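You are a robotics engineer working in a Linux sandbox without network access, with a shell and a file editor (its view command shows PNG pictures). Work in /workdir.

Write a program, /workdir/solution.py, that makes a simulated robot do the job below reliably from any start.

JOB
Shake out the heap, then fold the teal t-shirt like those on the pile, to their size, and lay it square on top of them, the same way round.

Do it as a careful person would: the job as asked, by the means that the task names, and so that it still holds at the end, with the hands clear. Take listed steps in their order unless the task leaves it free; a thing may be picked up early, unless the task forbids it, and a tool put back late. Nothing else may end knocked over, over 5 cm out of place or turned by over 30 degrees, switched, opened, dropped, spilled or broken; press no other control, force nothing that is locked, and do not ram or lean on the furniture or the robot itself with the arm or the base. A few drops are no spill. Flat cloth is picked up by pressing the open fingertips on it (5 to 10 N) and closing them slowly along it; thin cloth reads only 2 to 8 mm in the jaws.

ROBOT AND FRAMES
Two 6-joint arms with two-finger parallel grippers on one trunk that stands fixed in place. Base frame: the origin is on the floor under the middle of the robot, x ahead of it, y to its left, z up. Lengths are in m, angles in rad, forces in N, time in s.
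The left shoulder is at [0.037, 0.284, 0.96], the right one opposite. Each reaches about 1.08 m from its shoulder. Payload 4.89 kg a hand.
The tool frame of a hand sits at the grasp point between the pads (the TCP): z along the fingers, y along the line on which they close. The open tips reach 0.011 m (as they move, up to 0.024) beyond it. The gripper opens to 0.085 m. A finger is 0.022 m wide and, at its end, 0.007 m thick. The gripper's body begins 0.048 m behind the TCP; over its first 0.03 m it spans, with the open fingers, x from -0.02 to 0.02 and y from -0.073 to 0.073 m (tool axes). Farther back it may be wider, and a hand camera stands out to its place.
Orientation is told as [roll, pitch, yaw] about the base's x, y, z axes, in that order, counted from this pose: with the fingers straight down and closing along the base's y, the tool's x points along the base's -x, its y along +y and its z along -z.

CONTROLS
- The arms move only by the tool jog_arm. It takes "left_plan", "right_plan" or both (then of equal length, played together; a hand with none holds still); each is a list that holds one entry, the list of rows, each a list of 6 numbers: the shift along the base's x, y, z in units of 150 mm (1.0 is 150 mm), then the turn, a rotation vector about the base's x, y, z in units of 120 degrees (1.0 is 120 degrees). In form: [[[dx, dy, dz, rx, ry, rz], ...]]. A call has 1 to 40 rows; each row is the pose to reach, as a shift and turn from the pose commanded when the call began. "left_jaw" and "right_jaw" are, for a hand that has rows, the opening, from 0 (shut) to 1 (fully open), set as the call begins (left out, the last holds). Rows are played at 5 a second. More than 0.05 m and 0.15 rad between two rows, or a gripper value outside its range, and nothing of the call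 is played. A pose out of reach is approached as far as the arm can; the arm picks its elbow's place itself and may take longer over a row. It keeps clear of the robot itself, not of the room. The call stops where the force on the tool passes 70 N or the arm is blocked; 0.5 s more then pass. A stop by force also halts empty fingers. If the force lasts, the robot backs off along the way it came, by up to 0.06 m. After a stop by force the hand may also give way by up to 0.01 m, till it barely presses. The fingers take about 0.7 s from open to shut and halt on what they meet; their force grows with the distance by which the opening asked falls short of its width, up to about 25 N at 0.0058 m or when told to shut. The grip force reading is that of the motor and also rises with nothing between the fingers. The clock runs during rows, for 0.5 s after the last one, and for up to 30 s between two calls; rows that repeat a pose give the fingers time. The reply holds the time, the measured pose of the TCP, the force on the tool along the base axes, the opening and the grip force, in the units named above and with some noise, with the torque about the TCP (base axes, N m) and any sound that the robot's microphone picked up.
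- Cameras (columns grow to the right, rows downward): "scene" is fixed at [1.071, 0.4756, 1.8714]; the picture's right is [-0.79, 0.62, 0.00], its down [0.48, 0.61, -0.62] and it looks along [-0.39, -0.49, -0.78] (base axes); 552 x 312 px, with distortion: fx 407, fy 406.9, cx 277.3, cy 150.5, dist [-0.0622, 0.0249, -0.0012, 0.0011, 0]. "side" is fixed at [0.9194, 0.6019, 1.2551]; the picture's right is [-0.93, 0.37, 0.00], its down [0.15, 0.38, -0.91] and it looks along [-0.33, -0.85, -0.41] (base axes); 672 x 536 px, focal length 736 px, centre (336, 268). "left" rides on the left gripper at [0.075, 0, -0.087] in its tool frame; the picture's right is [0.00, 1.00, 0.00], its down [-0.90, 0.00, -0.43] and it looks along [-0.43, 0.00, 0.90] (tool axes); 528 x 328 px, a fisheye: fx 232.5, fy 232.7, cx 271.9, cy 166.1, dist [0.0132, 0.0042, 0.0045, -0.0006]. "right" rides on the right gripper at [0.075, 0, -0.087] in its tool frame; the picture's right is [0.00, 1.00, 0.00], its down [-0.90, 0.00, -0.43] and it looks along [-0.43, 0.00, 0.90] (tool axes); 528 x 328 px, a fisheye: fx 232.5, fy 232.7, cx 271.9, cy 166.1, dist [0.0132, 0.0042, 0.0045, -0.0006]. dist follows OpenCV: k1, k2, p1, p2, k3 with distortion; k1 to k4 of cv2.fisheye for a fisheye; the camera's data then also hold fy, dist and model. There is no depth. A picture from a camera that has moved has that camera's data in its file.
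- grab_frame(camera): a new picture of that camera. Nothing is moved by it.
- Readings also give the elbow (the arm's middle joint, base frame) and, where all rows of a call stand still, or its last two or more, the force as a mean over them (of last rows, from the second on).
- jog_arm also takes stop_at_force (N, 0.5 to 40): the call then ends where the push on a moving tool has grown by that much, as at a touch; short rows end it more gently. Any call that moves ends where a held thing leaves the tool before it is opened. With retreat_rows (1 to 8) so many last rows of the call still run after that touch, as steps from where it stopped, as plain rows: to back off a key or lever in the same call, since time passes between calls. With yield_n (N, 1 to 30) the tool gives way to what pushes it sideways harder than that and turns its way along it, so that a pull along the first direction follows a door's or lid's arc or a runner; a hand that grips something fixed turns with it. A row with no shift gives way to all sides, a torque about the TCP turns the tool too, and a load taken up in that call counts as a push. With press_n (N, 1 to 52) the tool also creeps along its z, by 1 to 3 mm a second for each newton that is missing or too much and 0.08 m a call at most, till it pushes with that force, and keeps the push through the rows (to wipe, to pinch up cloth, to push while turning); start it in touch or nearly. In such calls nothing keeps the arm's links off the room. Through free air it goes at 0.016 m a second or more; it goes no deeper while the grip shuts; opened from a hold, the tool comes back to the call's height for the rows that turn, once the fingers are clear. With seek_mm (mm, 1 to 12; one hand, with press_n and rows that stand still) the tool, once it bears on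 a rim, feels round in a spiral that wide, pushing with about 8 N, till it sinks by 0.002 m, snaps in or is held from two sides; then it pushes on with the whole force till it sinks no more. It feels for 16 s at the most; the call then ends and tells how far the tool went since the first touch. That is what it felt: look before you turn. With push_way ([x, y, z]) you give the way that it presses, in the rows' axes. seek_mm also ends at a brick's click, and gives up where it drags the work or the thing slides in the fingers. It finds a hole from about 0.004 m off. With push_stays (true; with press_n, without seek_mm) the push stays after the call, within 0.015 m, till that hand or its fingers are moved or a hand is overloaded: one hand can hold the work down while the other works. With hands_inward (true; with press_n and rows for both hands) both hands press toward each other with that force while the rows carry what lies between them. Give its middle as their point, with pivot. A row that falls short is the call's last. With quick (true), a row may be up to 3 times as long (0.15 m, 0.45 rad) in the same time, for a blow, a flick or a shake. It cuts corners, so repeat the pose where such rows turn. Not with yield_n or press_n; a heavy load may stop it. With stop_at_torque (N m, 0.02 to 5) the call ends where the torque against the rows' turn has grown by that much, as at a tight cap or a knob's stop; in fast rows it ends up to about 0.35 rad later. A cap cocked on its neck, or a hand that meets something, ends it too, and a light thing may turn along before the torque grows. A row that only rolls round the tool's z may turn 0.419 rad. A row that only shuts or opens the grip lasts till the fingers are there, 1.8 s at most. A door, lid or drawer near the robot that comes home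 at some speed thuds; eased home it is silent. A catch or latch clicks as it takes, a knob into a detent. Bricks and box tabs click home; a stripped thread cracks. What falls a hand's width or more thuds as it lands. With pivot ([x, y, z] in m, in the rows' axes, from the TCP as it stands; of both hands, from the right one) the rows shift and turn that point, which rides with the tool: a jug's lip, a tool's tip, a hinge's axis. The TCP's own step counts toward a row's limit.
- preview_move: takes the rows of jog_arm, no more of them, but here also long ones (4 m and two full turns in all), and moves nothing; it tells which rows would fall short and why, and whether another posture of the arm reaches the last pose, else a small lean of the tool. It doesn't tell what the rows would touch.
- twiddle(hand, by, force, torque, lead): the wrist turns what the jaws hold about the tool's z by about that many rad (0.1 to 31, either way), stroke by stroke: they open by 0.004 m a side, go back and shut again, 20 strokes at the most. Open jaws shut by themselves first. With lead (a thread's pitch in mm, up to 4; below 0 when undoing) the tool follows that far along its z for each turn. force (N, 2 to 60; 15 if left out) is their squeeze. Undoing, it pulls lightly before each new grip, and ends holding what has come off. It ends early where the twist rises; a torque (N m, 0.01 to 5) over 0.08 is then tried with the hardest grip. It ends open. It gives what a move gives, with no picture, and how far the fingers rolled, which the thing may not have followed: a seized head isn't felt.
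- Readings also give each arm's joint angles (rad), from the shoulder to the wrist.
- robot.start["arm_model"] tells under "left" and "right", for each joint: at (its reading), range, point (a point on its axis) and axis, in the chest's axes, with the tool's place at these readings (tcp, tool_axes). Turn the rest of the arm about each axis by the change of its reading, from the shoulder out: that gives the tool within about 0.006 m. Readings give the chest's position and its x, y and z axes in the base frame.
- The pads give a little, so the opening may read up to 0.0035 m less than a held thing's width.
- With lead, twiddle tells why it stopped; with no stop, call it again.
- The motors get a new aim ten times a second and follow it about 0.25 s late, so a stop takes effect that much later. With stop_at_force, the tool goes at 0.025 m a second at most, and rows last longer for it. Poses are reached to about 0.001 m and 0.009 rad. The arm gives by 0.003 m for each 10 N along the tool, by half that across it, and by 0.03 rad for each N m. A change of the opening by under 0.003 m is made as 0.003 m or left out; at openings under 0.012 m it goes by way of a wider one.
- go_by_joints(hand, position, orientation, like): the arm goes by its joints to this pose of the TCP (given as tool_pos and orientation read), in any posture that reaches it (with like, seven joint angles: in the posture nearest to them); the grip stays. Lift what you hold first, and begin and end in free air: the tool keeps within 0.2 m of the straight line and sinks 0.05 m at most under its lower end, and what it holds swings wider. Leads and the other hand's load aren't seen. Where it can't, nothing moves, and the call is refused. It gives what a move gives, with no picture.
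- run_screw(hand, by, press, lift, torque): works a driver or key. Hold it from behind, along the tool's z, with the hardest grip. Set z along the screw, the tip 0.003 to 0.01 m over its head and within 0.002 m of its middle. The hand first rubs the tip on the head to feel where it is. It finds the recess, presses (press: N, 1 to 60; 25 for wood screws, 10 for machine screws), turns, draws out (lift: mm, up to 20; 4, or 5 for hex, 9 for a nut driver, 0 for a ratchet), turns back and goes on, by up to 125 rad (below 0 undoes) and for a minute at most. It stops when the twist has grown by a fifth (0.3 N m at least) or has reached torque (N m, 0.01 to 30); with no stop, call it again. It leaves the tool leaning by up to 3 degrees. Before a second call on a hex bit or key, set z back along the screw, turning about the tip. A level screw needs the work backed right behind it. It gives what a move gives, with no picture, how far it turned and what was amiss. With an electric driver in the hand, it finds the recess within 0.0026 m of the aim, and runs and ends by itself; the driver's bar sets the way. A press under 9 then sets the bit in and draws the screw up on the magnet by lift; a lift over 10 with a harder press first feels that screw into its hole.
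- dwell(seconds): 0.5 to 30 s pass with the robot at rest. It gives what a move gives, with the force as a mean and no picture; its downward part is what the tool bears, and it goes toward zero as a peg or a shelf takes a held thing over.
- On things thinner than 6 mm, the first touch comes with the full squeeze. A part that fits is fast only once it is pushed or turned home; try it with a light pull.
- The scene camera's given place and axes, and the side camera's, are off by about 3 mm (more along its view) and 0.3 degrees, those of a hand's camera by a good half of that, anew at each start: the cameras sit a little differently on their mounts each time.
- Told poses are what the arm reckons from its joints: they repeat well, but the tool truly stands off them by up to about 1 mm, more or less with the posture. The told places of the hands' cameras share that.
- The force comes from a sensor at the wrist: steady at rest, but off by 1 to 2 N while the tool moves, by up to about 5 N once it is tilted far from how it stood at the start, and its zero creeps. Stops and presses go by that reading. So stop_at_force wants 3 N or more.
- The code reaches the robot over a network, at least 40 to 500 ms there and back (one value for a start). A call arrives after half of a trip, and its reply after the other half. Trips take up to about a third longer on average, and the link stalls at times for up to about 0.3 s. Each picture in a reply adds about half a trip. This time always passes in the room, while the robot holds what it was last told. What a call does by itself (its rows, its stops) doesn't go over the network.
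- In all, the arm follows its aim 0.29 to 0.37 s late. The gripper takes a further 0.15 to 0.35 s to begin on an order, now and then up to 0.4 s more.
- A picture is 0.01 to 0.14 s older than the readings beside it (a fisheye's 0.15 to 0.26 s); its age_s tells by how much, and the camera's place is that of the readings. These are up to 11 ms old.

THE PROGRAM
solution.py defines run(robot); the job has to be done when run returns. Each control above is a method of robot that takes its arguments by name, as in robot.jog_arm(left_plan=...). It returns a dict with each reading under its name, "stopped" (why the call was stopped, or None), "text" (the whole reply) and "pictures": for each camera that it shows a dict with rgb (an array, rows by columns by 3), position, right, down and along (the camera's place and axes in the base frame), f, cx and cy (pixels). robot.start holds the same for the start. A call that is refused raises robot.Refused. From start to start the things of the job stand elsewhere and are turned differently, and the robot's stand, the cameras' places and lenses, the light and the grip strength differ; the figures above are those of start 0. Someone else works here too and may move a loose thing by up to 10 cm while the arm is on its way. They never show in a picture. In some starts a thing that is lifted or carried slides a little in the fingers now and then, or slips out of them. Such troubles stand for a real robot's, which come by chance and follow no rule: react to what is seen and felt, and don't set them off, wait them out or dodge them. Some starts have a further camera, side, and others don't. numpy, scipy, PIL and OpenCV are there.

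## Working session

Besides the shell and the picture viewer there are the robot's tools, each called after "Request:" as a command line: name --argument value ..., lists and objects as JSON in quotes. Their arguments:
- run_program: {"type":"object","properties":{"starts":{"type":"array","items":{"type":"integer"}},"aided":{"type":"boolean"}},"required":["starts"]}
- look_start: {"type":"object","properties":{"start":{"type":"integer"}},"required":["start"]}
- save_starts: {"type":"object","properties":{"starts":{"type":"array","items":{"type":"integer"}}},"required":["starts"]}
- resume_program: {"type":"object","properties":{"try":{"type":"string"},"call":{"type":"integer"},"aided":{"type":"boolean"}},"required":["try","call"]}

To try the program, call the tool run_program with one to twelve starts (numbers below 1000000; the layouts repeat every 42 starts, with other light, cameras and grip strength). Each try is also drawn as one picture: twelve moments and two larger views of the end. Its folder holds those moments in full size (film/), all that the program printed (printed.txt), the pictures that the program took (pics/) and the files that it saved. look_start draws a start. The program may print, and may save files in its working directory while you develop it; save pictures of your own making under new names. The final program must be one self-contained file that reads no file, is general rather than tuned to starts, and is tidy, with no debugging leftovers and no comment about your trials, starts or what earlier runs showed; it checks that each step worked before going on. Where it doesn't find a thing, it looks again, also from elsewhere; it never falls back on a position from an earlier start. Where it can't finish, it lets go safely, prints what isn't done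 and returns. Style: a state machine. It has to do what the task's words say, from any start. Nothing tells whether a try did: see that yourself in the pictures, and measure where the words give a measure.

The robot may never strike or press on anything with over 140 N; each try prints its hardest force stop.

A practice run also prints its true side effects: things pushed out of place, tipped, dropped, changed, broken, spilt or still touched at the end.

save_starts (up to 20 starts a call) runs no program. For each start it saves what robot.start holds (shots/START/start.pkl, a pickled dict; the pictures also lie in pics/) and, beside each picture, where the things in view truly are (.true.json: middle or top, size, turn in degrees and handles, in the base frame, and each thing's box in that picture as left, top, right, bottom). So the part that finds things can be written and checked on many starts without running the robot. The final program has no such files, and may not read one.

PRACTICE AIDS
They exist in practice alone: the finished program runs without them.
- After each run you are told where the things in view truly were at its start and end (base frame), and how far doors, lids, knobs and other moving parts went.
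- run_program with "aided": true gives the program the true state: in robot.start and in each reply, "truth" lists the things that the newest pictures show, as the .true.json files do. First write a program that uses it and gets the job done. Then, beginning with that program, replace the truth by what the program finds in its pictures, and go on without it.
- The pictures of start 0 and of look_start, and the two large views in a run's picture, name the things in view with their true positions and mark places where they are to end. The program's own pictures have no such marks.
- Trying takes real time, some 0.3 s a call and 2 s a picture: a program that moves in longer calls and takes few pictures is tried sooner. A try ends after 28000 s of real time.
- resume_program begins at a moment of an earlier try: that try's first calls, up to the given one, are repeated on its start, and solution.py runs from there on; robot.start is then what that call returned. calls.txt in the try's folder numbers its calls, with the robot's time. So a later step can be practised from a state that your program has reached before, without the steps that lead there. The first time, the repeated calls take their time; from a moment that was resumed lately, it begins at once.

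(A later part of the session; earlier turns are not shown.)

View /workdir/view/end021.png

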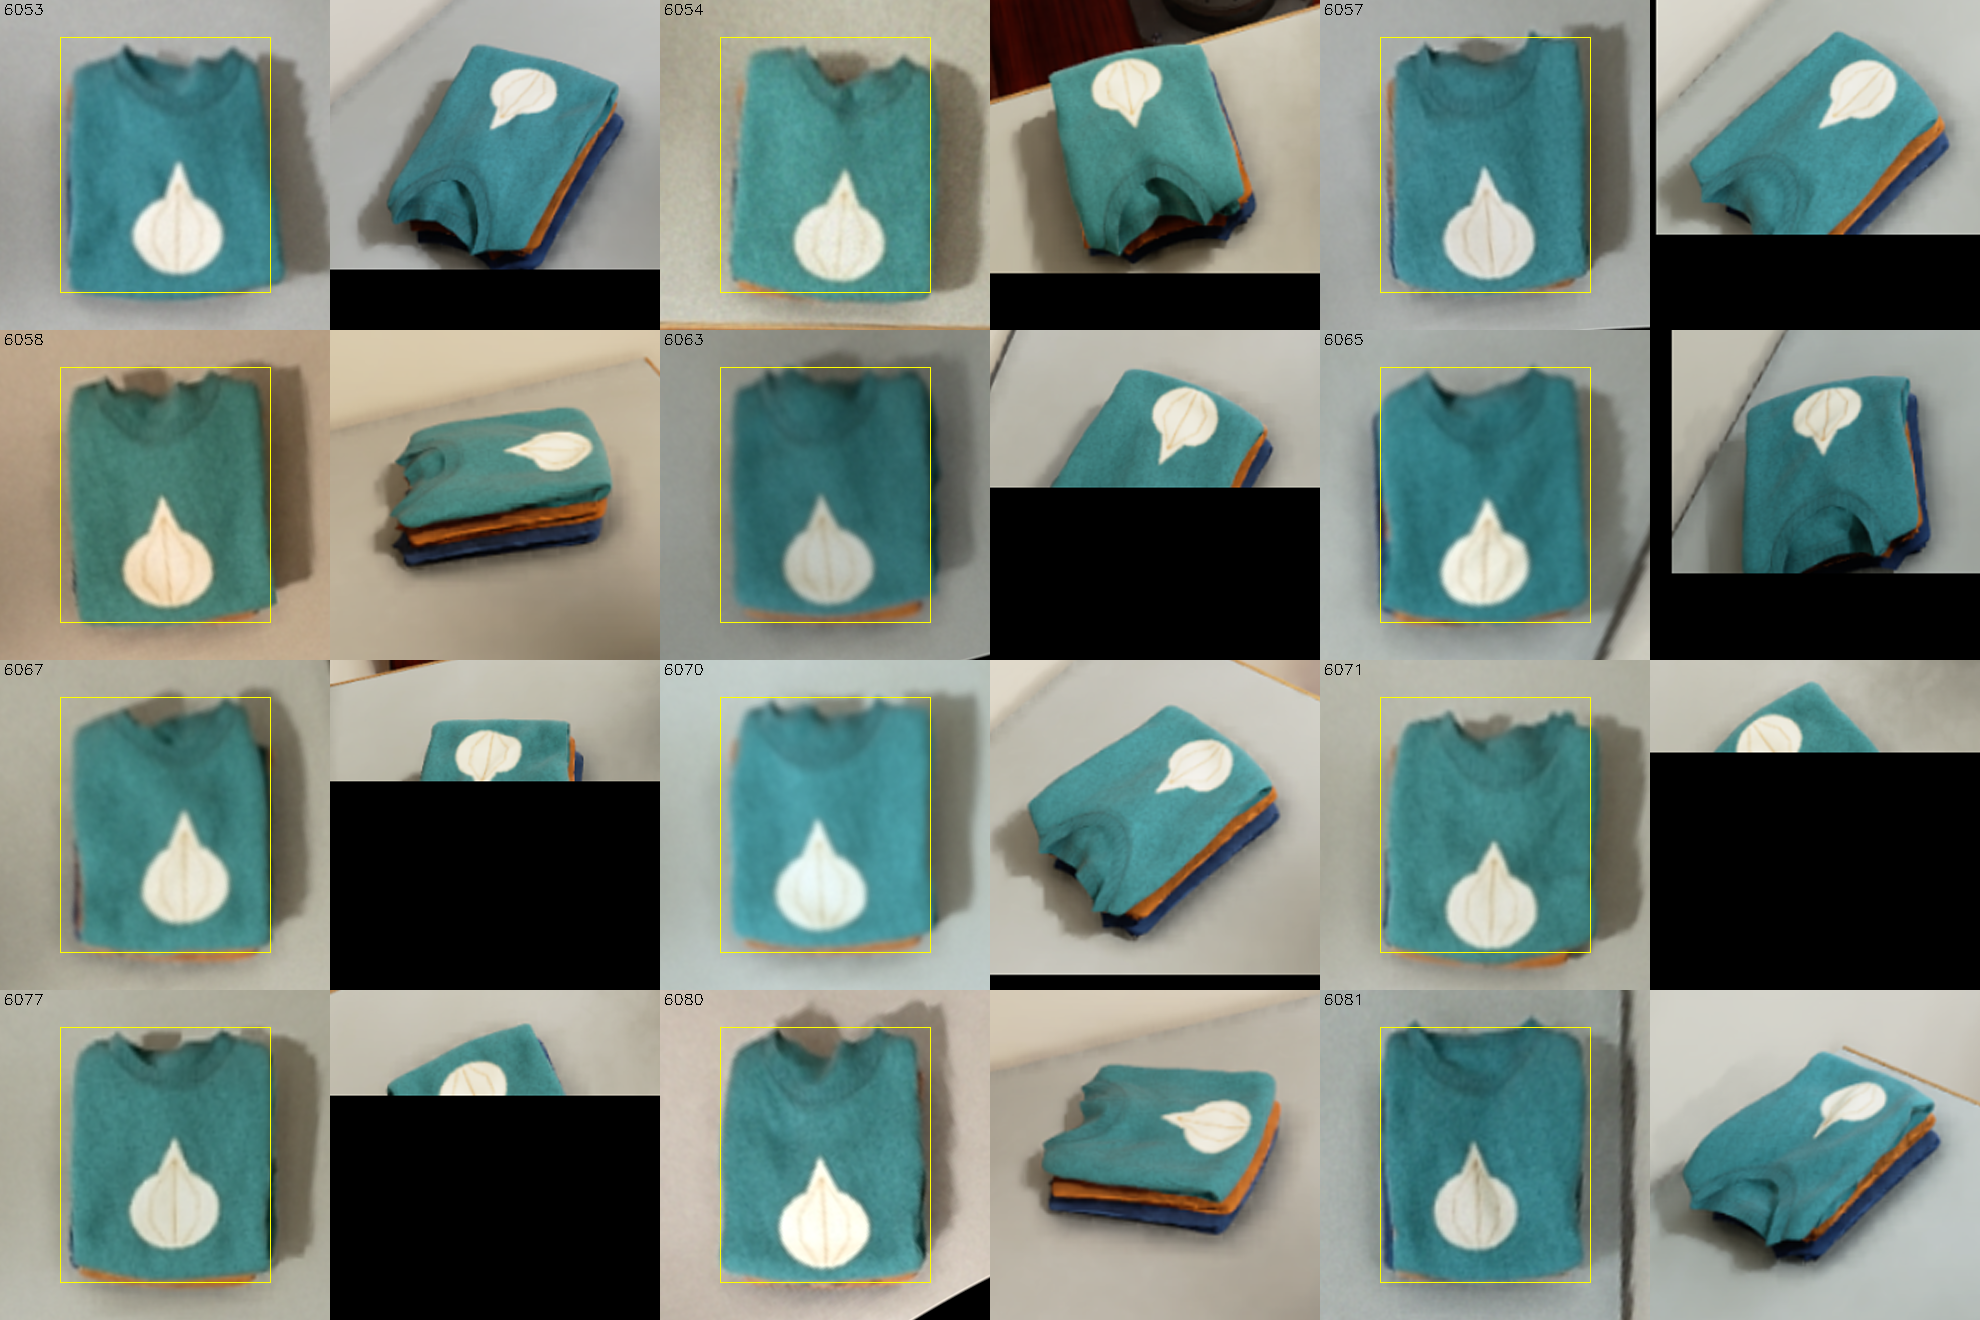

